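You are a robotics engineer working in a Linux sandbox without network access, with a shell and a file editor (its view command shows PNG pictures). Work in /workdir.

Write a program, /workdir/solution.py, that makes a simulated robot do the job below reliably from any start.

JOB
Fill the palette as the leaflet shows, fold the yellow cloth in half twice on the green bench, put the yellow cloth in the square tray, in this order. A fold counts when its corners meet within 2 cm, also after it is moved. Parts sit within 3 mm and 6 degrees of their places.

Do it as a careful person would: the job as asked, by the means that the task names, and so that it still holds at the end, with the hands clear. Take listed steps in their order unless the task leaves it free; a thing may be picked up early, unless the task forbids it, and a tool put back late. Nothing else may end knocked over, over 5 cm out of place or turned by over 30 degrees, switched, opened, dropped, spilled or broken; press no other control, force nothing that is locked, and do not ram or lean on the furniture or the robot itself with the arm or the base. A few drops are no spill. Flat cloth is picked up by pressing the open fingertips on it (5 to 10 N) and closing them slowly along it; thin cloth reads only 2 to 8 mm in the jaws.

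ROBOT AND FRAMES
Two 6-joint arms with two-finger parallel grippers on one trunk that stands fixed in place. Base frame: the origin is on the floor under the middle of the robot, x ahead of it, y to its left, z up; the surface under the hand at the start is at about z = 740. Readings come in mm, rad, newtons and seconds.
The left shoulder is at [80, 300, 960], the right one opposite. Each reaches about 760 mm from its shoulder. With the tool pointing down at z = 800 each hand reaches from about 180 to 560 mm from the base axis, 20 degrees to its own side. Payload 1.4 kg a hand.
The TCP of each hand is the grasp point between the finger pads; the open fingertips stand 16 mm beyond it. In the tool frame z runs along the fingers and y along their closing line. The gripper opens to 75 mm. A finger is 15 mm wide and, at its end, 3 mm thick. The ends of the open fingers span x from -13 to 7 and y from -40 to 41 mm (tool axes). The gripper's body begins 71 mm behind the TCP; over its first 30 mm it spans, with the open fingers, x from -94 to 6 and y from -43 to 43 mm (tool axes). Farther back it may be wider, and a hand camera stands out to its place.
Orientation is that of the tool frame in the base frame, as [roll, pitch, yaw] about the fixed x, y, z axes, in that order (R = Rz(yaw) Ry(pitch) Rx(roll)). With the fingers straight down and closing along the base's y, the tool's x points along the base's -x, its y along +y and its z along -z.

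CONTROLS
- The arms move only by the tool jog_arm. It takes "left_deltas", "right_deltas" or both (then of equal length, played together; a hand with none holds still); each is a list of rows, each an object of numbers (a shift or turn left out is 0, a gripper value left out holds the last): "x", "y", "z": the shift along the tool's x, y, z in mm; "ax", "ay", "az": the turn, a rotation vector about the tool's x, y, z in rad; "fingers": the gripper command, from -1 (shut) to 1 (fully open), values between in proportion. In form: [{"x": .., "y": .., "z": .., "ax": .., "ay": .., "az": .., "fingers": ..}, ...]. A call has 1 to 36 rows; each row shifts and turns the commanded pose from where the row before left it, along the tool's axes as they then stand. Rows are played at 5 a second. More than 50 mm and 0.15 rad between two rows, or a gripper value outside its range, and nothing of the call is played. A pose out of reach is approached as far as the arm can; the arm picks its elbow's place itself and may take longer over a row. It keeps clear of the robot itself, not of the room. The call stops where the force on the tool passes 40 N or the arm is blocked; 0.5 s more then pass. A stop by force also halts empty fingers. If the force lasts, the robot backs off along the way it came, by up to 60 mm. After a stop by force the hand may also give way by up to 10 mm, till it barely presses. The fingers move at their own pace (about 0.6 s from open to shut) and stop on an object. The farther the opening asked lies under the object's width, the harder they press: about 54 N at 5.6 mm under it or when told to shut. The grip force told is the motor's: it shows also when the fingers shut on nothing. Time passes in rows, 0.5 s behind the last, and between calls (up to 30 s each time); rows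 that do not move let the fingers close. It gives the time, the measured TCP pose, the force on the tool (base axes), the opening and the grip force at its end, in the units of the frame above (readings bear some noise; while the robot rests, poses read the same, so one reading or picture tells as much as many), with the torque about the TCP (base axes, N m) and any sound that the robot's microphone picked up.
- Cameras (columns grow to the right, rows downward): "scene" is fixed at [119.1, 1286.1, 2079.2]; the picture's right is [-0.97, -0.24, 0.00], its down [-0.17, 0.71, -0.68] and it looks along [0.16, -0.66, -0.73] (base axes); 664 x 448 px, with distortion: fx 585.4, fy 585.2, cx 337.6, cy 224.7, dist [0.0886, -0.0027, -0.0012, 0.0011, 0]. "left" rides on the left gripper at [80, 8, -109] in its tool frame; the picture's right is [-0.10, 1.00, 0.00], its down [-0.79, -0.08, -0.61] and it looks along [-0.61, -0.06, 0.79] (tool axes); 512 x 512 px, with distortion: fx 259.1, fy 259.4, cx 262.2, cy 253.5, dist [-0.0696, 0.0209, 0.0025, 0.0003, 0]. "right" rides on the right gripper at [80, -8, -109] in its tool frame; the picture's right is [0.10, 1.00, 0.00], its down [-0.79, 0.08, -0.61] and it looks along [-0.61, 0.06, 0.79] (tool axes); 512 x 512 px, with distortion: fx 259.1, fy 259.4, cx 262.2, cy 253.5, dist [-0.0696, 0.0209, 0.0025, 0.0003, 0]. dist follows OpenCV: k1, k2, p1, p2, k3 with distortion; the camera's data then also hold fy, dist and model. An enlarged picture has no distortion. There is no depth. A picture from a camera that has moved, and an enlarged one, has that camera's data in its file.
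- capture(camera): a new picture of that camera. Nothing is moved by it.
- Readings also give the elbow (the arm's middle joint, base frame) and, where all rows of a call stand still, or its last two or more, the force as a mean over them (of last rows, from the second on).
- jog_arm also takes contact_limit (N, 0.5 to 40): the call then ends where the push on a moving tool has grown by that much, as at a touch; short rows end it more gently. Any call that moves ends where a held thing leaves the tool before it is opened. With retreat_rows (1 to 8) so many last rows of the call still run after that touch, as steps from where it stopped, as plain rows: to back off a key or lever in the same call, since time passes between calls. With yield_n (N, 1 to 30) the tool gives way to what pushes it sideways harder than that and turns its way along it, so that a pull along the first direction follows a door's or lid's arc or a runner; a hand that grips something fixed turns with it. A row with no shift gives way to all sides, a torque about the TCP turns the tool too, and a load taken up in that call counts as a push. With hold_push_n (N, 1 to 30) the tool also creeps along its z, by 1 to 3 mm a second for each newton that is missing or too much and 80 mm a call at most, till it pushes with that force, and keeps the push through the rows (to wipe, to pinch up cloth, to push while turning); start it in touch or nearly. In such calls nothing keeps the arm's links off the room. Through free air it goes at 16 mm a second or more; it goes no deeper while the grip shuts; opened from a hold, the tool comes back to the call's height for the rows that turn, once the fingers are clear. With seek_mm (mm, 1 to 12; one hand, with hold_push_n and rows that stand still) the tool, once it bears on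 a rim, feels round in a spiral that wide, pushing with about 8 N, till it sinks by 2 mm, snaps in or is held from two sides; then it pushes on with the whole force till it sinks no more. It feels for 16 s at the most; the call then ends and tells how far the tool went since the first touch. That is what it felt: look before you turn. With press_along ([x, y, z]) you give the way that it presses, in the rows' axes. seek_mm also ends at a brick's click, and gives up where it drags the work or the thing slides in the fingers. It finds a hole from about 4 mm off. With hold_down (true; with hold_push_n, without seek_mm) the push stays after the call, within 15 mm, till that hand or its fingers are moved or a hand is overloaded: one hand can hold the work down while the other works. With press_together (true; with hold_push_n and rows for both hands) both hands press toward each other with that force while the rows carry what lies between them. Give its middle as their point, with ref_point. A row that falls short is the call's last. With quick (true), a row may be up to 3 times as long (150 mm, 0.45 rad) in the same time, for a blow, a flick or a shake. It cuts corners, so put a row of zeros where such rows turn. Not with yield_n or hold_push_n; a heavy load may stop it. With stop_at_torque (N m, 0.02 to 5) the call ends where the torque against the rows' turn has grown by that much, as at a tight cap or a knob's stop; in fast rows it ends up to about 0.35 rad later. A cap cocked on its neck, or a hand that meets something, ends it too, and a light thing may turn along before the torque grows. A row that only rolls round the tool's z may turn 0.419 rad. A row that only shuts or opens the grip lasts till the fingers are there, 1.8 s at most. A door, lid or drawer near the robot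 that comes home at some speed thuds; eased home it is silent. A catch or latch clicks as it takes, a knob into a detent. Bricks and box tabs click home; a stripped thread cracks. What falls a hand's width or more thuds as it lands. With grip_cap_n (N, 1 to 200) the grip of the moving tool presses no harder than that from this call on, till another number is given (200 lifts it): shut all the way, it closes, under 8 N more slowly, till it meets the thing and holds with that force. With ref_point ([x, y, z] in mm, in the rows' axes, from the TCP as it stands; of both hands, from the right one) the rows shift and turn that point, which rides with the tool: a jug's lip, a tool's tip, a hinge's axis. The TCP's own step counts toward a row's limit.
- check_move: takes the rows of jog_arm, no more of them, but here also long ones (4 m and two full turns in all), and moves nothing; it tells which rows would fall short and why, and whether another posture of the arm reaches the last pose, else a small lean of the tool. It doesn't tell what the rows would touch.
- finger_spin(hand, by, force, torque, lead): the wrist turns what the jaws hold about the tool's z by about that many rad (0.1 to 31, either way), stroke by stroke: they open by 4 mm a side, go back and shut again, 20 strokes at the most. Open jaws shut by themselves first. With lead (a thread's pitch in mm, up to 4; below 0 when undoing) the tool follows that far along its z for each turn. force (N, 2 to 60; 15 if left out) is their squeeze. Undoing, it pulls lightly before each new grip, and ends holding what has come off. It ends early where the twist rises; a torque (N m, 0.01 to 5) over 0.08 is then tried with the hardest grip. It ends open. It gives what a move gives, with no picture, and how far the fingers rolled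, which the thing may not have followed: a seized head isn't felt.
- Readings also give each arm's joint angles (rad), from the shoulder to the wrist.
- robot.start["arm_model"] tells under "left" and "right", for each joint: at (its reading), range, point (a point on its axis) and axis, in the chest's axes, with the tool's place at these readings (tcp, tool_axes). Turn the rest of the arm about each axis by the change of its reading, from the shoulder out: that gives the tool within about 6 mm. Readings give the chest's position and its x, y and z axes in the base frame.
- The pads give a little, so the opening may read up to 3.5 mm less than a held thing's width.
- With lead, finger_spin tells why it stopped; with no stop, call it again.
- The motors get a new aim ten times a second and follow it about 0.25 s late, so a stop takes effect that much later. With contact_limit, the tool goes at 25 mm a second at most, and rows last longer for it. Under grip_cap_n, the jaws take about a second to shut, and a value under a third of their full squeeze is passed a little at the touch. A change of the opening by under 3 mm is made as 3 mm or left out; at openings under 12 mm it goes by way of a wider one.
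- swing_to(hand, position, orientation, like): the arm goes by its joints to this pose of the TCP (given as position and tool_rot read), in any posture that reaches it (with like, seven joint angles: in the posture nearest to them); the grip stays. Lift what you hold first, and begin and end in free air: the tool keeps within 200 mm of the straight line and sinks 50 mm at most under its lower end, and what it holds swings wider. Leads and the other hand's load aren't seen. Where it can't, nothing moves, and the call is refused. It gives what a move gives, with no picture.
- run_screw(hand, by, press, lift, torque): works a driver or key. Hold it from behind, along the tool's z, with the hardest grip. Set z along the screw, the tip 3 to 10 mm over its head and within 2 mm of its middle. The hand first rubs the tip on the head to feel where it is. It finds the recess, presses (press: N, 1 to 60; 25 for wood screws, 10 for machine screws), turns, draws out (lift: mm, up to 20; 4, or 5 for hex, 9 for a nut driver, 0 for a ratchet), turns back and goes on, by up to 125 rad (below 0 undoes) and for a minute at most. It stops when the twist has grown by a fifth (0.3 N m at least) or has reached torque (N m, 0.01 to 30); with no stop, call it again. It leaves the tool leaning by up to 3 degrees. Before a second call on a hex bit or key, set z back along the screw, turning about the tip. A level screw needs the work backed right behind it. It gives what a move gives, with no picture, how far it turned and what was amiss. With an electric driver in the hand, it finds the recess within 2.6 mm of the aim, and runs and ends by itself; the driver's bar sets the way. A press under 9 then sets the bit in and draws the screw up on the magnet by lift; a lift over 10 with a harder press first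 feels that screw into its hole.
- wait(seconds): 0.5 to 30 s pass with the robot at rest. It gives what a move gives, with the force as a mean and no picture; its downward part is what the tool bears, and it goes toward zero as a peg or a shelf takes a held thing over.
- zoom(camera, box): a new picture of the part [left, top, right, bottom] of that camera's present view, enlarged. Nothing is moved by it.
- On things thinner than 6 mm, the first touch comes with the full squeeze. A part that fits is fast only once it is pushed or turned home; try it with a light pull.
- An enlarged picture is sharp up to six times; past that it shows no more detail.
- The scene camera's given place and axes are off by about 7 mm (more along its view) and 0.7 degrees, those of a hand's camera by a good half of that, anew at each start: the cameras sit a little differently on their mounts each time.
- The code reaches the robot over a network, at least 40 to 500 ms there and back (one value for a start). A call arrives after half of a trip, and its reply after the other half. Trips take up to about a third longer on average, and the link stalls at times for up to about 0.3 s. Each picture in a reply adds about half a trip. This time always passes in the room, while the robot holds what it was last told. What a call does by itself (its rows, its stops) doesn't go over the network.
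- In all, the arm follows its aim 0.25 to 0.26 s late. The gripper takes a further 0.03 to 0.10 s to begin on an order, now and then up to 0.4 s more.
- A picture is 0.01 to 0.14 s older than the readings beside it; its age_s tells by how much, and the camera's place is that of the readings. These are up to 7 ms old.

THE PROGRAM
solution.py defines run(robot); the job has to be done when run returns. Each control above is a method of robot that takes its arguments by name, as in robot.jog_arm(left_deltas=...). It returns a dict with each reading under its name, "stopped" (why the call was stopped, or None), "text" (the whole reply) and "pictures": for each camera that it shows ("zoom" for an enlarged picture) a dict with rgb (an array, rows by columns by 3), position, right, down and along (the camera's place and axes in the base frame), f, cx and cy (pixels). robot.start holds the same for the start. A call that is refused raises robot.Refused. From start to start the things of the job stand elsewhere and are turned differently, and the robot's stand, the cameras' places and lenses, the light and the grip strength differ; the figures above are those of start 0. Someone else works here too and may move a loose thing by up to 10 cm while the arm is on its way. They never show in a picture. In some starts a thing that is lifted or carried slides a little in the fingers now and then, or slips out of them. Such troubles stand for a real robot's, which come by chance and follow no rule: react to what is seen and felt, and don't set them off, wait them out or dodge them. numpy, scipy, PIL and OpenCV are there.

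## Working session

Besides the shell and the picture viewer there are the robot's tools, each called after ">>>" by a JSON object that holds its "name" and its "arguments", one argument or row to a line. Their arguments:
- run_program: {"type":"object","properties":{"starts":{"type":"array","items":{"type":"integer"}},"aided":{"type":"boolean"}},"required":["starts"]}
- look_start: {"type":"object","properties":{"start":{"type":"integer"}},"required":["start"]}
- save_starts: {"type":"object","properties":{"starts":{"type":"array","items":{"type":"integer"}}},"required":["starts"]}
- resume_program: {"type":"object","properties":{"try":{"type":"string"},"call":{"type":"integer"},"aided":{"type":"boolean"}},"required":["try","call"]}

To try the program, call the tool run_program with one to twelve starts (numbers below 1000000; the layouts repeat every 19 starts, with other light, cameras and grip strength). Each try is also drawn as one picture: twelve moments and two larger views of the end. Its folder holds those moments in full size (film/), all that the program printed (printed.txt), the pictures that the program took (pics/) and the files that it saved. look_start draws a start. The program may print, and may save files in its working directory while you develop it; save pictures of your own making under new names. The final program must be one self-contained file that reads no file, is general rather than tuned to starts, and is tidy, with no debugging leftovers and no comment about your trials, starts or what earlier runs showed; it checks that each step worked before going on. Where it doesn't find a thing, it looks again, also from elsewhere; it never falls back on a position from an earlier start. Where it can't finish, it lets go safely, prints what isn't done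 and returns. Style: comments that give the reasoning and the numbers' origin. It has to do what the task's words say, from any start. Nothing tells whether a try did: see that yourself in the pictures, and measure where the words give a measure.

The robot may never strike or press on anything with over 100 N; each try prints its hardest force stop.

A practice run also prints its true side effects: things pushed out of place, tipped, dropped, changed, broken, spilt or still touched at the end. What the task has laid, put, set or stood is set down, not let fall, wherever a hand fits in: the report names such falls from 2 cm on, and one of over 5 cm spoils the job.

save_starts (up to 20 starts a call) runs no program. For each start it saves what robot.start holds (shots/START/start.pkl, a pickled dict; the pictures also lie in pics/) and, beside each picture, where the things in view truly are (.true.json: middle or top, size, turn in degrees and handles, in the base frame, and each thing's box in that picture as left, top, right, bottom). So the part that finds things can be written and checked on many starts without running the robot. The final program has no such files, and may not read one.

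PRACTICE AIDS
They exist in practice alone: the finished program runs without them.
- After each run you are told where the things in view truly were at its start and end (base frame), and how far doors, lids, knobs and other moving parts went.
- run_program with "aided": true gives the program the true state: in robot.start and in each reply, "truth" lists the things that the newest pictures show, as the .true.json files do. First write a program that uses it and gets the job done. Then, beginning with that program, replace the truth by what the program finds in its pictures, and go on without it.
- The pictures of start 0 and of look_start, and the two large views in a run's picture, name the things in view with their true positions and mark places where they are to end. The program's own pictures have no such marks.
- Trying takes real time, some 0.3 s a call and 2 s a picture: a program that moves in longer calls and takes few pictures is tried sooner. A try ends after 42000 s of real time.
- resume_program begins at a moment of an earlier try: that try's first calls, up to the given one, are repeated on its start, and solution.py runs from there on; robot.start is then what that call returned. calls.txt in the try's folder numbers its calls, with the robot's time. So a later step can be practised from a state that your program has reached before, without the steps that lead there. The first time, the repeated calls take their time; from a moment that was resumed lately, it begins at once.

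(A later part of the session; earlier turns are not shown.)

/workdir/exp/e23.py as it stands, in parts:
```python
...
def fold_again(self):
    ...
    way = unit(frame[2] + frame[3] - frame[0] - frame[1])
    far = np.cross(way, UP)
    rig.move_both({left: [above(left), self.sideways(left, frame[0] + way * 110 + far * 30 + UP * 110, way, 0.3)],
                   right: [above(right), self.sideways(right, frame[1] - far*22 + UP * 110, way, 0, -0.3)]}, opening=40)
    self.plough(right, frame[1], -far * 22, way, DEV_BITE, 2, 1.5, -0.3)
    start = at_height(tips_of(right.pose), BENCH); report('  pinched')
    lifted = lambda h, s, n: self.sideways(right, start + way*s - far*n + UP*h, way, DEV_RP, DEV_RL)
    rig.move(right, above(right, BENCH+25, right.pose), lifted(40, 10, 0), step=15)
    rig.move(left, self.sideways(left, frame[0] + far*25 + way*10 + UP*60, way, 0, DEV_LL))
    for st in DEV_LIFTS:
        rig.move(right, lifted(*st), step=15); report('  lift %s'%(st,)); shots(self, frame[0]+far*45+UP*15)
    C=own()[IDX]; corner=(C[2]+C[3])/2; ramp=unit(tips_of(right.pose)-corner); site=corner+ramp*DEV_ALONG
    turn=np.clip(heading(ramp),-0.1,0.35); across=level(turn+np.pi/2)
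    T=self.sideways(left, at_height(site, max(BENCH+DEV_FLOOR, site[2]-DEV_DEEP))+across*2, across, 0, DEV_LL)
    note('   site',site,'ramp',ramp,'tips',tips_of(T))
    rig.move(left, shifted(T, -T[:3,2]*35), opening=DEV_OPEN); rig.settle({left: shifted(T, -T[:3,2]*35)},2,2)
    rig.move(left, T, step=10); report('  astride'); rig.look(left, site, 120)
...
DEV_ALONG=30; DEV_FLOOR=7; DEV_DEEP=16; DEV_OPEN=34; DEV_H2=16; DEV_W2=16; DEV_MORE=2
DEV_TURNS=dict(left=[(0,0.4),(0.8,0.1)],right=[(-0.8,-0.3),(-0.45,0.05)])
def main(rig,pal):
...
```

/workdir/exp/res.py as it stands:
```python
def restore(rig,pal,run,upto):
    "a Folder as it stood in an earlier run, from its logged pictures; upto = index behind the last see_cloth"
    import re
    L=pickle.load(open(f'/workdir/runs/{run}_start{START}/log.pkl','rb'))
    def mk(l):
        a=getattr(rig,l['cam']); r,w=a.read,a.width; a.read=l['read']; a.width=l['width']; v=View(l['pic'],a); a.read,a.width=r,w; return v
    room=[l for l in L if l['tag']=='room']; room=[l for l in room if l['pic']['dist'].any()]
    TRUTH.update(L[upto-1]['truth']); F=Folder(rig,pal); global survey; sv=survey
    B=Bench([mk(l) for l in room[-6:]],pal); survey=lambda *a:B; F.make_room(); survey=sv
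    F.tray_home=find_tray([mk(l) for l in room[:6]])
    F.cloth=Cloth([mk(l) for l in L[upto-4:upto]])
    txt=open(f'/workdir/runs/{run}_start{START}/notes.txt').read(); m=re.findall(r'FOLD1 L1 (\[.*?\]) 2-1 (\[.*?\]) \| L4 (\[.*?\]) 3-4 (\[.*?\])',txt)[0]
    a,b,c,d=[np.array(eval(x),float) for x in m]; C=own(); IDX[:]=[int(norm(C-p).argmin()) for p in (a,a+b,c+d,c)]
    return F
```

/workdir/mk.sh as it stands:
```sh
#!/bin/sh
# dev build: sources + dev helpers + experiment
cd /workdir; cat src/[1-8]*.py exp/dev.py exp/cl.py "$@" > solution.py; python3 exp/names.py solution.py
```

```bash
cd /workdir; cat src/10_base.py src/35_bench.py
```

```text
import cv2
import numpy as np
from scipy import ndimage
from scipy.optimize import least_squares
from scipy.spatial.transform import Rotation

# Lengths are in mm and angles in rad. A pose is a 4 x 4 matrix in the base frame.
DEG = np.pi / 180
UP = np.array([0.0, 0.0, 1.0])
BENCH = 740.0  # height of the bench top; the calibration takes it as its datum


class GiveUp(Exception):
    """A step can't be done."""


class Disturbed(Exception):
    """A move didn't run as planned; the step has to look again and start over."""


# ------------------------------------------------------------------ geometry

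def rot_x(a):
    c, s = np.cos(a), np.sin(a)
    return np.array([[1, 0, 0], [0, c, -s], [0, s, c]])


def rot_y(a):
    c, s = np.cos(a), np.sin(a)
    return np.array([[c, 0, s], [0, 1, 0], [-s, 0, c]])


def rot_z(a):
    c, s = np.cos(a), np.sin(a)
    return np.array([[c, -s, 0], [s, c, 0], [0, 0, 1]])


def rot(vector):
    return cv2.Rodrigues(np.array(vector, float))[0]


def rot_vector(R):
    return Rotation.from_matrix(R).as_rotvec()


def pose(p=(0, 0, 0), R=np.eye(3)):
    T = np.eye(4)
    T[:3, :3], T[:3, 3] = R, p
    return T


def inverse(T):
    return pose(-T[:3, :3].T @ T[:3, 3], T[:3, :3].T)


def apply(T, points):
    return np.asarray(points, float) @ T[:3, :3].T + T[:3, 3]


def shifted(T, by):
    return pose(T[:3, 3] + by, T[:3, :3])


def norm(v):
    return np.linalg.norm(v, axis=-1)


def unit(v):
    v = np.asarray(v, float)
    return v / np.maximum(norm(v), 1e-9)[..., None]


def heading(v):
    return np.arctan2(v[1], v[0])


def level(angle):
    """The level unit vector with that heading."""
    return np.array([np.cos(angle), np.sin(angle), 0.0])


def wrap(angle):
    return (angle + np.pi) % (2 * np.pi) - np.pi


def at_height(xy, z):
    return np.array([xy[0], xy[1], z], float)


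def hand_down(yaw, lean=0.0, toward=None):
    """Fingers down with the camera looking along `yaw`, then leant so that they point `toward` a heading."""
    toward = yaw if toward is None else toward
    return rot_z(toward) @ rot_y(-lean) @ rot_z(yaw - toward) @ rot_y(np.pi)


# ------------------------------------------------------------------ the arms

# Link lengths of robot.start["arm_model"], brought to zero angles. Joints: base yaw, three
# parallel pitches, wrist yaw, roll. The left arm is the mirror image of the right one.
UPPER_ARM, FOREARM, WRIST, SHOULDER_OUT = 264.0, np.array([-60.0, 0, 245.0]), 74.0, 20.0
WRIST_TO_TCP = np.array([44.0, 0, 166.3])
# The joints' ranges. The arm is straight at an elbow angle of 0.24 rad; near that it jitters and may flip.
JOINT_LOW = np.array([-2.5, -1.53, 0.45, -1.53, -1.53, -2.05])
JOINT_HIGH = np.array([2.5, 2.05, 3.05, 1.53, 1.53, 2.05])
ROW_MM, ROW_RAD, CALL_ROWS = 45.0, 0.135, 36  # just inside the limits of jog_arm
ROW_JOINT = 0.16  # what a joint follows in one row without falling behind
JAW = 75.0
# What the calibration expects of an arm (see Arm.set_errors), and the spread about it.
USUAL_ERRORS = np.r_[np.zeros(6), np.array([0.3, 0.1, 0.9]) * DEG, np.zeros(9)]
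ERROR_SPREAD = np.r_[np.array([0.7, 0.6, 0.6, 2.0, 2.0, 3.0, 0.3, 0.3, 0.3]) * DEG,
                     np.full(3, 4.0), np.full(3, 0.4 * DEG), np.full(3, 4.0)]


def hand_points(opening):
    """Outermost points of a hand (tool axes): four of the fingertips, then finger roots, camera and wrist motors."""
    tip, root = opening / 2 + 2.5, max(43, opening / 2 + 30)
    return np.array([[x, side * y, z] for x, y, z in
                     [(6, tip, 16), (-4, tip, 16), (10, root, -68), (-94, root, -68), (98, 22, -95), (98, 22, -130),
                      (-95, 45, -170), (5, 45, -170), (-95, 45, -280), (5, 45, -280)] for side in (-1, 1)], float)


class Arm:
    """Kinematics of one arm, and the map between the poses that are read and the true ones."""

    def __init__(self, name, start):
        self.name = name
        self.side = 1 if name == "left" else -1
        self.base = np.array([60.0, 300.0 * self.side, 960.0])
        self.update(start)
        self.aim = self.read                # the commanded pose, in the terms of the readings
        self.opening = self.width           # the commanded opening
        self.given_mount = inverse(self.read) @ camera_pose(start["pictures"][name])
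        self.white_balance = np.ones(3, np.float32)
        self.set_errors(USUAL_ERRORS)
        self.lens = View(start["pictures"][name], self)

    def update(self, reply):
        turn = Rotation.from_euler("xyz", reply[self.name + "_tool_rot"]).as_matrix()
        self.read = pose(reply[self.name + "_position"], turn)
        self.width = reply[self.name + "_gripper_width"]
        self.force = np.array(reply[self.name + "_ft_force"])

    def set_errors(self, errors):
        """Six joint zero errors, three sags, the camera's shift and turn, and the TCP's error amid its work space."""
        self.errors = errors
        middle = self.joints(pose(self.base + [330, 0, -160], hand_down(0)))
        self.offset = errors[15:18] + (self.forward(middle) - self.forward(middle + self.bend(middle)))[:3, 3]
        self.mount = pose(self.given_mount[:3, 3] + errors[9:12], rot(errors[12:15]) @ self.given_mount[:3, :3])

    def bend(self, q):
        """How far the links stand from their motors: a zero error, and a sag that grows with the lever."""
        upper, fore, hand = np.sin(q[1]), np.sin(q[1] + q[2] - 0.24), np.sin(q[1] + q[2] + q[3])
        levers = [0, upper + 0.6 * fore + 0.2 * hand - 0.8, fore + 0.3 * hand - 0.9, hand, 0, 0]
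        return self.errors[:6] + np.r_[0, self.errors[6:9], 0, 0] * levers

    def forward(self, q):
        pitch = np.cumsum(q[1:4])
        wrist = (rot_y(pitch[0]) @ UP * UPPER_ARM + rot_y(pitch[1]) @ FOREARM
                 + rot_y(pitch[2]) @ UP * WRIST + [SHOULDER_OUT, 0, 0])
        R = rot_z(q[0]) @ rot_y(pitch[2]) @ rot_x(q[4]) @ rot_z(q[5])
        return pose(self.base + rot_z(q[0]) @ wrist + R @ WRIST_TO_TCP, R)

    def joints(self, T):
        """The elbow-up joint angles of a pose; too far away, they are those of the straight arm."""
        wrist = T[:3, 3] - T[:3, :3] @ WRIST_TO_TCP - self.base
        yaw = heading(wrist)
        M = rot_z(-yaw) @ T[:3, :3]
        pitch = np.arctan2(M[0, 2], M[2, 2]) % (2 * np.pi)
        out = norm(wrist[:2]) - SHOULDER_OUT - WRIST * np.sin(pitch)
        up = wrist[2] - WRIST * np.cos(pitch)
        fore = norm(FOREARM)
        bow = np.arccos(np.clip((out ** 2 + up ** 2 - UPPER_ARM ** 2 - fore ** 2) / (2 * UPPER_ARM * fore), -1, 1))
        shoulder = np.arctan2(out, up) - np.arctan2(fore * np.sin(bow), UPPER_ARM + fore * np.cos(bow))
        elbow = bow + np.arctan2(-FOREARM[0], FOREARM[2])
        return np.array([yaw, shoulder, elbow, pitch - shoulder - elbow,
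                         -np.arcsin(np.clip(M[1, 2], -1, 1)), np.arctan2(M[1, 0], M[1, 1])])

    def true_of(self, read):
        q = self.joints(read)
        return shifted(self.forward(q + self.bend(q)), self.offset)

    def motors_for(self, T):
        q = self.joints(shifted(T, -self.offset))
        return q - self.bend(q - self.bend(q))

    def read_of(self, T):
        return self.forward(self.motors_for(T))

    def slack(self, T):
        """How far (rad) the nearest joint is from its end at a true pose; below 0 it is out of reach."""
        q = self.joints(shifted(T, -self.offset))
        both = np.array([q, q - self.bend(q)])  # the links have their stops, the motors their ranges
        # Near the straight arm, the elbow turns about three times as fast as the other joints.
        return min((both - JOINT_LOW).min(), (JOINT_HIGH - both).min(), (q[2] - JOINT_LOW[2]) / 3)

    def within_reach(self, T):
        """A waypoint in free air, or the nearest that the joints allow."""
        if self.slack(T) > 0.02:
            return T
        q = np.clip(self.joints(shifted(T, -self.offset)), JOINT_LOW + 0.12, JOINT_HIGH - 0.12)
        return shifted(self.forward(q), self.offset)

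    @property
    def pose(self):
        return self.true_of(self.read)

    @property
    def goal(self):
        """The true pose that the present command stands for."""
        return self.true_of(self.aim)

    def between(self, start, q_end, share):
        """A straight line for the TCP, with the turn of a move by joints, which never winds the wrist up."""
        q_start = self.joints(start)
        by_joints = self.forward(q_start + share * (q_end - q_start))
        straight = pose((1 - share) * start[:3, 3] + share * self.forward(q_end)[:3, 3], by_joints[:3, :3])
        for part in np.linspace(1, 0, 11):
            T = shifted(by_joints, part * (straight[:3, 3] - by_joints[:3, 3]))
            q = self.joints(T)
            if np.all(q > JOINT_LOW) and np.all(q < JOINT_HIGH):
                break
        return T


class Rig:
    """The robot: moves in true poses, and pictures with true camera poses."""

    def __init__(self, robot):
        self.robot = robot
        self.left, self.right = Arm("left", robot.start), Arm("right", robot.start)
        self.arms = (self.left, self.right)
        self.moved = False

    def other(self, arm):
        return self.right if arm is self.left else self.left

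    def take(self, reply):
        for arm in self.arms:
            arm.update(reply)
        return reply

    def wait(self, seconds=0.5):
        self.take(self.robot.wait(seconds=seconds))

    def rest(self):
        """Waits till the hands stand still. Once they were seen to swing, one calm reading may be chance."""
        needed = int(self.moved)
        for _ in range(12):
            if needed == 0:
                break
            before = [arm.read for arm in self.arms]
            self.wait()
            gone = max(norm(arm.read[:3, 3] - T[:3, 3]) for arm, T in zip(self.arms, before))
            needed = needed - 1 if gone < 0.5 else 1 + (gone > 1.5)
        self.moved = False

    def send(self, rows, **options):
        """Plays rows ({arm: list}); gives why they were stopped, or None."""
        self.moved = True
        for first in range(0, len(next(iter(rows.values()))), CALL_ROWS):
            deltas = {arm.name + "_deltas": part[first:first + CALL_ROWS] for arm, part in rows.items()}
            reply = self.take(self.robot.jog_arm(**deltas, **options))
            if reply["stopped"] or "out of reach" in reply["text"]:
                return reply["stopped"] or "the hand fell short"
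        return None

    def play(self, paths, step=ROW_MM, opening=None, loaded=False, **options):
        """Moves the arms together through true poses ({arm: [poses]}), `step` mm a row at most.

        `loaded` tells that the hands are meant to end held back by something.
        """
        aims = {arm: [arm.aim] for arm in paths}
        for ends in zip(*paths.values()):
            if any(arm.slack(T) < 0 for arm, T in zip(paths, ends)):
                raise Disturbed("a pose is out of reach")
            goals = [arm.motors_for(T) for arm, T in zip(paths, ends)]
            count = 1
            while True:
                legs = [[aims[arm][-1]] + [arm.between(aims[arm][-1], q, (i + 1) / count) for i in range(count)]
                        for arm, q in zip(paths, goals)]
                steps = [inverse(a) @ b for leg in legs for a, b in zip(leg, leg[1:])]
                turns = [np.abs(np.diff([arm.joints(T) for T in leg], axis=0)).max() for arm, leg in zip(paths, legs)]
                excess = max(max(norm(d[:3, 3]) / step, norm(rot_vector(d[:3, :3])) / ROW_RAD) for d in steps)
                excess = max(excess, min(max(turns) / ROW_JOINT, 30 / count)) / (3 if options.get("quick") else 1)
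                if excess <= 1:
                    break
                count = int(np.ceil(count * excess))
            for arm, leg in zip(paths, legs):
                aims[arm] += leg[1:]
        rows = {}
        for arm, chain in aims.items():
            if opening is not None:
                arm.opening = opening
            steps = [inverse(a) @ b for a, b in zip(chain, chain[1:])]
            rows[arm] = [row(d[:3, 3], rot_vector(d[:3, :3]), arm.opening) for d in steps]
        stopped = self.send(rows, **options)
        for arm, chain in aims.items():
            # The robot doesn't tell its command, and shifts it at stops and after pressing. In free
            # air the tool rests within 5 mm of it, so the readings draw the belief back.
            miss = inverse(chain[-1]) @ arm.read
            share = 1.0 if stopped else 0.0 if loaded else 1.0 if norm(miss[:3, 3]) > 7 else 0.4
            arm.aim = chain[-1] @ pose(share * miss[:3, 3], rot(share * rot_vector(miss[:3, :3])))
        return stopped

    def move_both(self, paths, **options):
        stopped = self.play(paths, **options)
        if stopped:
            raise Disturbed(stopped)

    def move(self, arm, *path, **options):
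        self.move_both({arm: list(path)}, **options)

    def settle(self, goals, within=1.5, tries=4):
        """Takes out what the joints' friction leaves between the hands and their poses ({arm: pose})."""
        for _ in range(tries):
            off = {arm: [T] for arm, T in goals.items() if norm(T[:3, 3] - arm.pose[:3, 3]) > within}
            if not off:
                return
            for arm in off:
                arm.aim = arm.read
            self.move_both(off)

    def fingers(self, arms, opening, rows=1, **options):
        """Brings the jaws to an opening, evenly over so many rows."""
        steps = {arm: [{"fingers": finger_command(w)} for w in np.linspace(arm.opening, opening, rows + 1)[1:]] for arm in arms}
        for arm in arms:
            arm.opening = opening
        return self.send(steps, **options)

    def look(self, arm, point=None, span=None):
        """A picture of a hand's camera; with a point, enlarged so that it is `span` mm wide there."""
        self.rest()  # a picture is older than the pose that comes with it
        if point is None:
            picture = self.robot.capture(camera=arm.name)["pictures"][arm.name]
        else:
            local = apply(inverse(arm.pose @ arm.mount), point)
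            half = np.clip(span / 2 * arm.lens.focal[0] / norm(local), 43, 255)
            middle = np.clip(arm.lens.pixels(local), half, 512 - half)
            box = [int(v) for v in (*(middle - half), *(middle + half))]
            picture = self.robot.zoom(camera=arm.name, box=box)["pictures"]["zoom"]
        arm.read = camera_pose(picture) @ inverse(arm.given_mount)
        return View(picture, arm)


def finger_command(opening):
    return float(np.clip(2 * opening / JAW - 1, -1, 1))


def row(shift, turn, opening):
    return dict(zip(("x", "y", "z", "ax", "ay", "az", "fingers"), map(float, [*shift, *turn, finger_command(opening)])))


def camera_pose(picture):
    axes = np.column_stack([picture["right"], picture["down"], picture["along"]])
    return pose(picture["position"], Rotation.from_matrix(axes).as_matrix())


# ------------------------------------------------------------------ the bench

# Under white light the bench has a hue of 85 to 110 degrees and a saturation near 0.18; board
# and tray have 30 to 35 and 0.4 to 0.55, the cloth 37 to 50 (60 in a glare) and 0.6 or more.
TIPS = np.array([1.0, 0.0, 16.0])  # the middle of the fingertips' ends, in tool axes


def hue_and_saturation(colour):
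    hsv = cv2.cvtColor(np.asarray(colour, np.float32).reshape(-1, 1, 3), cv2.COLOR_RGB2HSV).reshape(np.shape(colour))
    return hsv[..., 0], hsv[..., 1]


def materials(view):
    """Masks of the bench's green, of wood and of the cloth's yellow."""
    hue, saturation = hue_and_saturation(blur(view.colour, 0.7))
    clear = view.clear_of_hand()
    green = (hue > 62) & (hue < 135) & (saturation > 0.085) & (saturation < 0.32)
    yellow = (hue < 64) & (saturation > np.interp(hue, [33, 38, 50], [1.0, 0.55, 0.38]))
    wood = (hue > 27) & (hue < 42) & (saturation > 0.25) & (saturation < 0.66) & ~yellow
    return green & clear, wood & clear, yellow & clear


def depth_inside(mask, cell):
    """How far (mm) each cell of a mask lies from its edge."""
    return cv2.distanceTransform(mask.astype(np.uint8), cv2.DIST_L2, cv2.DIST_MASK_PRECISE) * cell


def largest_part(mask):
    labels, count = ndimage.label(mask)
    return labels == np.bincount(labels.ravel(), minlength=2)[1:].argmax() + 1


def on_tips(point, R):
    """The TCP pose that puts the fingertips at a point."""
    return pose(point - R @ TIPS, R)


def tips_of(T):
    return apply(T, TIPS)


class Bench:
    """Maps of the bench, from pictures that both hands take from high above it."""

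    grid = Grid((100, -600), (860, 760), 3.0)

    def __init__(self, views, palette):
        self.views, grid = views, self.grid
        votes = np.zeros((5,) + grid.shape)
        for view in views:
            green, wood, yellow = materials(view)
            # At half a pan's height, a cell is free air if bench or board shows behind it.
            for index, (mask, height) in enumerate([(green, 0), (wood, 9), (yellow, 5), (green | wood, 14), (view.clear_of_hand(), 14)]):
                votes[index] += view.from_above(mask, grid, BENCH + height)
        green, self.wood, yellow, free = votes[:4] > 0.5 * np.maximum(votes[4], 1)
        self.bare = ndimage.binary_opening(votes[0] > 0.5, iterations=2)
        self.cloth = largest_part(ndimage.binary_opening(yellow, iterations=2))
        self.to_cloth = depth_inside(~self.cloth, grid.cell)
        points = grid.points(PALETTE_TOP)
        local = apply(inverse(palette), points)
        self.palette = within(local[..., 0], local[..., 1], np.add(PALETTE_HALF, 4))
        x, y = points[..., 0], points[..., 1]
        self.near = np.percentile(np.where(green, x, np.inf).min(1)[green.any(1)], 30)
        self.right_end = np.percentile(np.where(green, y, np.inf).min(0)[green.any(0)], 30)
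        # All else that stands there is either large, as the leaflet and the shelves are, or may be a pan.
        standing = ~free & ~self.palette & (self.to_cloth > 6)
        solid = depth_inside(depth_inside(~standing, grid.cell) < 7, grid.cell) > 40
        self.large = depth_inside(~solid, grid.cell) < 36
        self.small = standing & ~self.large & (x > self.near)
        self.far = ndimage.minimum_filter1d(np.where(self.large & (x > 450), x, x.max()).min(1), 11)

    def has_room(self, points):
        """Whether points are clear of what stands at the back; the leaflet leans back by 0.73 mm a mm."""
        far = np.interp(points[:, 1], self.grid.low[1] + np.arange(len(self.far)) * self.grid.cell, self.far)
        return np.all(points[:, 0] < far + 0.6 * (points[:, 2] - BENCH))

    def allows(self, arm, T, floor=BENCH + 30, margin=0.05, opening=JAW):
        """Whether the arm reaches T, with the hand's body above `floor` and all of the hand in free room."""
        body = apply(T, hand_points(opening)[4:])
        return body[:, 2].min() > floor and hand_is_clear(arm, T, BENCH - 25, margin, opening) and self.has_room(body)


def survey(rig, palette):
    """Looks over the whole bench with both hands, near to far, and parks them."""
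    views = []
    rig.move_both({arm: [above(arm)] for arm in rig.arms}, opening=JAW)
    for x, z, lean in ((250, 1020, 0.0), (380, 1000, 0.15), (460, 1020, 0.42)):
        rig.move_both({arm: [pose([x, y, z], hand_down(0, lean))] for arm, y in zip(rig.arms, (330, -180))})
        views += [rig.look(arm) for arm in rig.arms]
    rig.move(rig.right, parked(rig.right))
    return Bench(views, palette)


def above(arm, height=BENCH + 130, T=None):
    """A pose, or the present one, raised till the fingertips are at a height; far out it also draws back."""
    low = arm.goal if T is None else T
    T = shifted(low, UP * max(0, height - tips_of(low)[2]))
    while arm.slack(T) < 0.02 and norm(T[:2, 3] - arm.base[:2]) > 300:
        T = shifted(T, -5 * level(heading(T[:3, 3] - arm.base)))
    return T if arm.slack(T) >= 0 else arm.within_reach(low)


def draw_back(rig):
    """Raises both hands, and takes those that are near the middle out toward their own sides."""
    rig.move_both({arm: [above(arm, BENCH + 100)] for arm in rig.arms})
    rig.move_both({arm: [above(arm, BENCH + 130, shifted(arm.goal, [0, arm.side * max(0, 200 - arm.side * arm.goal[1, 3]), 0]))] for arm in rig.arms})


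def hover(rig, bench, arm, point, distance, turn=0.0):
    """Brings a hand's camera to look at a point from as steeply above as it gets; tells whether it could."""
    outward = heading(point - arm.base)
    for lean in np.arange(0, 0.9, 0.08):
        for yaw in (turn, turn + 0.9, turn - 0.9, 1.7, -1.7):
            T = camera_on(arm, hand_down(outward + yaw, lean, outward), point, distance, (0, -0.55))
            if tips_of(T)[2] > BENCH + 70 and bench.allows(arm, T, BENCH + 90, 0.08):
                rig.move(arm, above(arm, min(tips_of(T)[2], BENCH + 100)), T)
                return True
    return False


def leaning(arm, tips, yaw, margin=0.08):
    """The fingertips at a point, the hand turned to `yaw` and leant outward no more than the reach needs."""
    for lean in np.arange(0, 1.5, 0.05):
        T = on_tips(tips, hand_down(yaw, lean, heading(tips - arm.base)))
        if arm.slack(T) > margin:
            return T
    raise Disturbed("a point is out of reach")


def yaw_of(T):
    return heading(np.cross(T[:3, 1], UP))


def stances(bench, arm, tips, across):
    """The poses with the fingertips on a point and the jaws closing along a heading, each with its cost."""
    for yaw in (across - np.pi / 2, across + np.pi / 2):
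        for lean in np.arange(-0.49, 0.71, 0.07):
            T = on_tips(tips, hand_down(yaw, lean))
            if bench.allows(arm, T, BENCH + 25, 0.07) and arm.slack(shifted(T, UP * 35)) > 0.02:
                yield abs(lean) + 0.2 * abs(arm.joints(T)[5]), T


def stance(bench, arm, tips, across):
    return min(stances(bench, arm, tips, across), key=lambda each: each[0], default=(0, None))[1]


def eased(arm, T):
    """A stance, leant about its closing line till the arm has room to press and to lift there."""
    for lean in sorted(np.arange(-6, 7) * 0.05, key=abs):
        leant = on_tips(tips_of(T), T[:3, :3] @ rot_y(lean))
        if min(arm.slack(shifted(leant, UP * up)) for up in (-5, 25)) > 0.04:
            return leant
    raise Disturbed("a point is out of reach")


def pitched(T, way, angle):
    """A pose turned about its fingertips, so that the hand leans toward a level direction."""
    return on_tips(tips_of(T), rot(np.cross(UP, way) * angle) @ T[:3, :3])


def tilt_for(step, opening):
    """The tilt at which one fingertip stands `step` mm lower than the other; by 0.17 rad the cloth is caught."""
    return min(np.arctan2(step, opening + 3), 0.17)


def pinch(rig, arm, T, opening, force, way=None, step=0.0):
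    """Presses the open fingertips on cloth from close above, and shuts them slowly along it.

    A level hand takes only the top layer. To take all layers at a rim that is `step` mm thick, the
    outer finger is kept that much lower, on the bench, and ploughs `way` toward the inner one.
    """
    way = level(heading(T[:3, 1])) if way is None else way
    T = pitched(T, -way, tilt_for(step, opening))
    rig.move(arm, shifted(T, UP * 10), step=20, opening=opening)
    rig.settle({arm: shifted(T, UP * 10)}, 1.5, 3)
    rig.play({arm: [shifted(T, -UP * 2)]}, step=6)
    down, forward, axis = np.array([-UP, way * (step > 0), np.cross(way, UP)]) @ T[:3, :3]

    def press(widths, turns):
        rows = [row(forward * go / 2, axis * turn, width) for width, turn, go in zip(widths, turns, -np.diff(widths, prepend=widths[0]))]
        return rig.send({arm: rows}, hold_push_n=force, press_along=down.tolist(), ref_point=TIPS.tolist())

    press([opening] * 7, [0] * 7)  # the soft joints take two seconds to build up the push, and tilt the hand as they do
    for _ in range(3):
        widths = [opening, *np.linspace(opening, 0, int(opening / 4) + 1), 0]  # the jaws mangle steps under 3 mm
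        tilt = np.arcsin(arm.pose[2, 1] * np.sign(arm.pose[:3, 1] @ way))
        stopped = press(widths, np.diff([tilt] + [tilt_for(step, width) for width in widths]))
        # The robot takes a ridge that shifts in the jaws for a thing that it has lost, and stops.
        if "left the tool" not in (stopped or ""):
            break
        opening = arm.width
    arm.opening, arm.aim = 0, arm.read


def draw_cloth_aside(rig, bench, height):
    """Takes the cloth where it is widest, and draws it to a bare place away from the pans."""
    grid, points = bench.grid, bench.grid.points(BENCH)
    middle = points[np.unravel_index(depth_inside(bench.cloth, grid.cell).argmax(), grid.shape)]
    taken = depth_inside(bench.bare | (bench.to_cloth < 12), grid.cell) < 12
    # A hidden pan most likely lies under the cloth's side that is toward the palette.
    cost = 2.0 * taken + (bench.to_cloth < 35) * np.clip(0.3 + (points[..., 1] - middle[1]) / 100, 0, 1.5)
    moves = []
    for by in (length * level(angle) for length in (70, 100, 130) for angle in np.arange(0, 2 * np.pi, 0.25)):
        for arm in rig.arms:
            if norm((middle + by - arm.base)[:2]) < 540 and 270 < (middle + by)[0] < 510:
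                moves.append((grid.sample(cost, points[bench.cloth] + by).mean() + norm(middle - arm.base) / 5000, arm, by))
    _, arm, by = min(moves, key=lambda move: move[0], default=(0, None, None))
    T = arm and stance(bench, arm, middle, heading(cv2.PCACompute(points[bench.cloth], None)[1][0]) + np.pi / 2)
    if T is None:
        raise Disturbed("the hand can't get at the cloth")
    note('aside', arm.name, middle, by)
    rig.move(rig.other(arm), above(rig.other(arm)), parked(rig.other(arm)))
    rig.move(arm, above(arm), above(arm, BENCH + 90, T), opening=55)
    pinch(rig, arm, T, 55, 5.0)
    rig.play({arm: [leaning(arm, middle + share * by + UP * z, yaw_of(T)) for share, z in ((0, height), (1, height), (1, 12))]}, step=25)
    rig.fingers([arm], 55)
    rig.move(arm, above(arm), parked(arm))
```

```bash
cd /workdir; cp exp/e23.py /tmp/e23.py; for p in "-1.1 -0.3 0.4 35" "-1.1 -0.3 0.4 20" "-1.1 -0.45 0.45 25" "-1.25 -0.3 0.4 25" "-0.95 -0.5 0.45 20"; do set -- $p; echo "== $p"; sed "s/DEV_RP=-0.8; DEV_RL=-0.3; DEV_LL=0.4; DEV_LIFTS=.*/DEV_RP=$1; DEV_RL=$2; DEV_LL=$3; DEV_LIFTS=[(55,$4*0.6,5),(75,$4*0.85,10),(92,$4,12)]/; s/right=\[(-0.8,-0.3)/right=[($1,$2)/" exp/e23.py > /tmp/e23.py; ./mk.sh exp/common.py exp/res.py /tmp/e23.py >/dev/null; python3 exp/t6.py 25 | cut -c1-170 | head -12; done
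```

```text
== -1.1 -0.3 0.4 35
  pinched              {'wrist': 217, 'x': 313, 'gap': 42} [[320.0, -37.0, 850.0], [417.0, -117.0, 755.0]] [np.float64(0.38), np.float64(0.23)]
  lift (55, 21.0, 5)   {'gap': 24, 'wrist': 254, 'x': 288} [[318.0, -137.0, 800.0], [411.0, -96.0, 795.0]] [np.float64(0.21), np.float64(0.25)]
  lift (75, 29.75, 10) {'gap': 12, 'wrist': 260, 'x': 288} [[318.0, -137.0, 800.0], [406.0, -87.0, 815.0]] [np.float64(0.21), np.float64(0.27)]
  lift (92, 35, 12)    {'gap': 1, 'wrist': 247, 'x': 288} [[318.0, -137.0, 800.0], [404.0, -82.0, 832.0]] [np.float64(0.21), np.float64(0.27)]
  astride              {'gap': 8, 'wrist': 222, 'x': 186} [[337.0, -118.0, 751.0], [404.0, -82.0, 832.0]] [np.float64(0.2), np.float64(0.27)]
  gripped w 4.0        {'gap': 13, 'wrist': 219, 'x': 186} [[337.0, -118.0, 751.0], [404.0, -82.0, 832.0]] [np.float64(0.2), np.float64(0.27)]
  up                   {'gap': 16, 'wrist': 229, 'x': 189} [[319.0, -93.0, 802.0], [417.0, -100.0, 802.0]] [np.float64(0.4), np.float64(0.33)]
  close                {'gap': 42, 'wrist': 257, 'x': 295} [[314.0, 117.0, 798.0], [412.0, 110.0, 798.0]] [np.float64(0.62), np.float64(0.23)]
  over                 {'gap': 43, 'wrist': 257, 'x': 197} [[313.0, 150.0, 756.0], [411.0, 142.0, 756.0]] [np.float64(0.62), np.float64(0.19)]
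  open                 {'gap': 43, 'wrist': 258, 'x': 197} [[313.0, 150.0, 756.0], [409.0, 125.0, 800.0]] [np.float64(0.62), np.float64(0.21)]
  free                 {'gap': 61, 'wrist': 290, 'x': 196} [[312.0, 185.0, 771.0], [409.0, 125.0, 800.0]] [np.float64(0.65), np.float64(0.21)]
FOLD2                  {'wrist': 327, 'x': 199, 'gap': 99} [[286.0, 157.0, 800.0], [229.0, -519.0, 984.0]] [np.float64(0.61), np.float64(0.1)]
== -1.1 -0.3 0.4 20
  pinched              {'wrist': 217, 'x': 313, 'gap': 42} [[320.0, -37.0, 850.0], [417.0, -117.0, 755.0]] [np.float64(0.38), np.float64(0.23)]
  lift (55, 12.0, 5)   {'gap': 28, 'wrist': 254, 'x': 288} [[318.0, -137.0, 800.0], [411.0, -105.0, 795.0]] [np.float64(0.21), np.float64(0.25)]
  lift (75, 17.0, 10)  {'gap': 21, 'wrist': 264, 'x': 288} [[318.0, -137.0, 800.0], [406.0, -100.0, 815.0]] [np.float64(0.21), np.float64(0.26)]
  lift (92, 20, 12)    {'gap': 10, 'wrist': 253, 'x': 288} [[318.0, -137.0, 800.0], [404.0, -97.0, 832.0]] [np.float64(0.21), np.float64(0.25)]
  astride              {'gap': 14, 'wrist': 227, 'x': 187} [[338.0, -121.0, 752.0], [404.0, -97.0, 832.0]] [np.float64(0.19), np.float64(0.25)]
  gripped w 4.0        {'gap': 10, 'wrist': 224, 'x': 187} [[338.0, -121.0, 752.0], [404.0, -97.0, 832.0]] [np.float64(0.19), np.float64(0.25)]
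  up                   {'gap': 12, 'wrist': 231, 'x': 190} [[319.0, -93.0, 802.0], [412.0, -100.0, 802.0]] [np.float64(0.4), np.float64(0.34)]
  close                {'gap': 42, 'wrist': 254, 'x': 295} [[314.0, 117.0, 798.0], [407.0, 110.0, 798.0]] [np.float64(0.62), np.float64(0.24)]
  over                 {'gap': 42, 'wrist': 255, 'x': 197} [[313.0, 150.0, 756.0], [406.0, 142.0, 756.0]] [np.float64(0.62), np.float64(0.2)]
  open                 {'gap': 42, 'wrist': 256, 'x': 197} [[313.0, 150.0, 756.0], [405.0, 125.0, 800.0]] [np.float64(0.62), np.float64(0.22)]
  free                 {'gap': 59, 'wrist': 288, 'x': 196} [[312.0, 185.0, 771.0], [405.0, 125.0, 800.0]] [np.float64(0.65), np.float64(0.22)]
FOLD2                  {'gap': 97, 'wrist': 325, 'x': 199} [[286.0, 157.0, 800.0], [229.0, -519.0, 984.0]] [np.float64(0.61), np.float64(0.1)]
== -1.1 -0.45 0.45 25
  pinched              {'wrist': 217, 'x': 313, 'gap': 42} [[320.0, -37.0, 850.0], [417.0, -117.0, 755.0]] [np.float64(0.38), np.float64(0.23)]
  lift (55, 15.0, 5)   {'gap': 26, 'wrist': 254, 'x': 286} [[318.0, -137.0, 800.0], [411.0, -102.0, 795.0]] [np.float64(0.23), np.float64(0.14)]
  lift (75, 21.25, 10) {'gap': 23, 'wrist': 275, 'x': 286} [[318.0, -137.0, 800.0], [406.0, -96.0, 815.0]] [np.float64(0.23), np.float64(0.15)]
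  lift (92, 25, 12)    {'gap': 10, 'wrist': 264, 'x': 286} [[318.0, -137.0, 800.0], [404.0, -92.0, 832.0]] [np.float64(0.23), np.float64(0.13)]
  astride              {'gap': 20, 'wrist': 236, 'x': 179} [[337.0, -120.0, 751.0], [404.0, -92.0, 832.0]] [np.float64(0.2), np.float64(0.13)]
  gripped w 4.0        {'gap': 20, 'wrist': 233, 'x': 180} [[337.0, -120.0, 751.0], [404.0, -92.0, 832.0]] [np.float64(0.2), np.float64(0.13)]
  up                   {'gap': 22, 'wrist': 241, 'x': 185} [[319.0, -92.0, 802.0], [414.0, -100.0, 802.0]] [np.float64(0.4), np.float64(0.26)]
  close                {'gap': 42, 'wrist': 255, 'x': 295} [[314.0, 117.0, 798.0], [408.0, 110.0, 798.0]] [np.float64(0.62), np.float64(0.24)]
  over                 {'gap': 42, 'wrist': 256, 'x': 197} [[313.0, 150.0, 756.0], [408.0, 142.0, 756.0]] [np.float64(0.62), np.float64(0.2)]
  open                 {'gap': 43, 'wrist': 257, 'x': 197} [[313.0, 150.0, 756.0], [406.0, 125.0, 800.0]] [np.float64(0.62), np.float64(0.22)]
  free                 {'gap': 59, 'wrist': 289, 'x': 196} [[312.0, 185.0, 771.0], [406.0, 125.0, 800.0]] [np.float64(0.65), np.float64(0.22)]
FOLD2                  {'gap': 98, 'wrist': 326, 'x': 199} [[286.0, 157.0, 800.0], [229.0, -519.0, 984.0]] [np.float64(0.61), np.float64(0.1)]
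== -1.25 -0.3 0.4 25
  pinched              {'wrist': 217, 'x': 313, 'gap': 42} [[320.0, -37.0, 850.0], [417.0, -117.0, 755.0]] [np.float64(0.38), np.float64(0.23)]
Disturbed('a point is out of reach') [('<module>', 26), ('main', 2441), ('fold_again', 2395), ('<lambda>', 2394), ('sideways', 2091)]
== -0.95 -0.5 0.45 20
  pinched              {'wrist': 217, 'x': 313, 'gap': 42} [[320.0, -37.0, 850.0], [417.0, -117.0, 755.0]] [np.float64(0.38), np.float64(0.23)]
  lift (55, 12.0, 5)   {'gap': 18, 'wrist': 254, 'x': 286} [[318.0, -137.0, 800.0], [412.0, -105.0, 795.0]] [np.float64(0.23), np.float64(0.12)]
  lift (75, 17.0, 10)  {'gap': 10, 'wrist': 271, 'x': 286} [[318.0, -137.0, 800.0], [406.0, -100.0, 815.0]] [np.float64(0.23), np.float64(0.11)]
  lift (92, 20, 12)    {'gap': 10, 'wrist': 261, 'x': 286} [[318.0, -137.0, 800.0], [404.0, -97.0, 832.0]] [np.float64(0.23), np.float64(0.09)]
  astride              {'gap': 10, 'wrist': 236, 'x': 179} [[338.0, -121.0, 752.0], [404.0, -97.0, 832.0]] [np.float64(0.2), np.float64(0.09)]
  gripped w 4.0        {'gap': 21, 'wrist': 233, 'x': 181} [[338.0, -121.0, 752.0], [404.0, -97.0, 832.0]] [np.float64(0.2), np.float64(0.09)]
  up                   {'gap': 24, 'wrist': 238, 'x': 185} [[319.0, -92.0, 802.0], [412.0, -100.0, 802.0]] [np.float64(0.4), np.float64(0.24)]
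  close                {'gap': 41, 'wrist': 254, 'x': 295} [[314.0, 117.0, 798.0], [407.0, 110.0, 798.0]] [np.float64(0.62), np.float64(0.24)]
  over                 {'gap': 42, 'wrist': 255, 'x': 197} [[313.0, 150.0, 756.0], [406.0, 142.0, 756.0]] [np.float64(0.62), np.float64(0.2)]
  open                 {'gap': 42, 'wrist': 256, 'x': 197} [[313.0, 150.0, 756.0], [405.0, 125.0, 800.0]] [np.float64(0.62), np.float64(0.22)]
  free                 {'gap': 59, 'wrist': 288, 'x': 196} [[312.0, 185.0, 771.0], [405.0, 125.0, 800.0]] [np.float64(0.65), np.float64(0.22)]
FOLD2                  {'gap': 97, 'wrist': 325, 'x': 199} [[286.0, 157.0, 800.0], [229.0, -519.0, 984.0]] [np.float64(0.61), np.float64(0.1)]
```

```bash
cd /workdir; sed -i "s/DEV_RP=-0.8; DEV_RL=-0.3; DEV_LL=0.4; DEV_LIFTS=.*/DEV_RP=-1.1; DEV_RL=-0.45; DEV_LL=0.45; DEV_LIFTS=[(55,15,5),(75,21,10),(92,25,12)]/; s/right=\[(-0.8,-0.3)/right=[(-1.1,-0.45)/; s/frame\[0\] + far\*25 + way\*10 + UP\*60/frame[0] + far*5 + way*20 + UP*55/" exp/e23.py; ./mk.sh exp/common.py exp/res.py exp/e23.py; python3 exp/t6.py 25 | cut -c1-170 | head -12; ls runs | tail -14
```

```text
UNDEFINED {'DEV_FLAP': 'fold_once', 'DEV_H': 'fold_once', 'DEV_PAT': 'fold_once', 'DEV_NEARER': 'fold_once', 'DEV_ORDER': 'fold_again', 'DEV_SLANT': 'fold_again', 'DEV_SHORT': 'fold_again'}
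  pinched              {'wrist': 217, 'x': 313, 'gap': 42} [[320.0, -37.0, 850.0], [417.0, -117.0, 755.0]] [np.float64(0.38), np.float64(0.23)]
Disturbed('a point is out of reach') [('<module>', 26), ('main', 2441), ('fold_again', 2396), ('sideways', 2091)]
035_start7
035_start9
036_start0
036_start19
036_start2
036_start25
036_start26
036_start28
036_start38
036_start44
036_start47
036_start6
036_start7
036_start9
```

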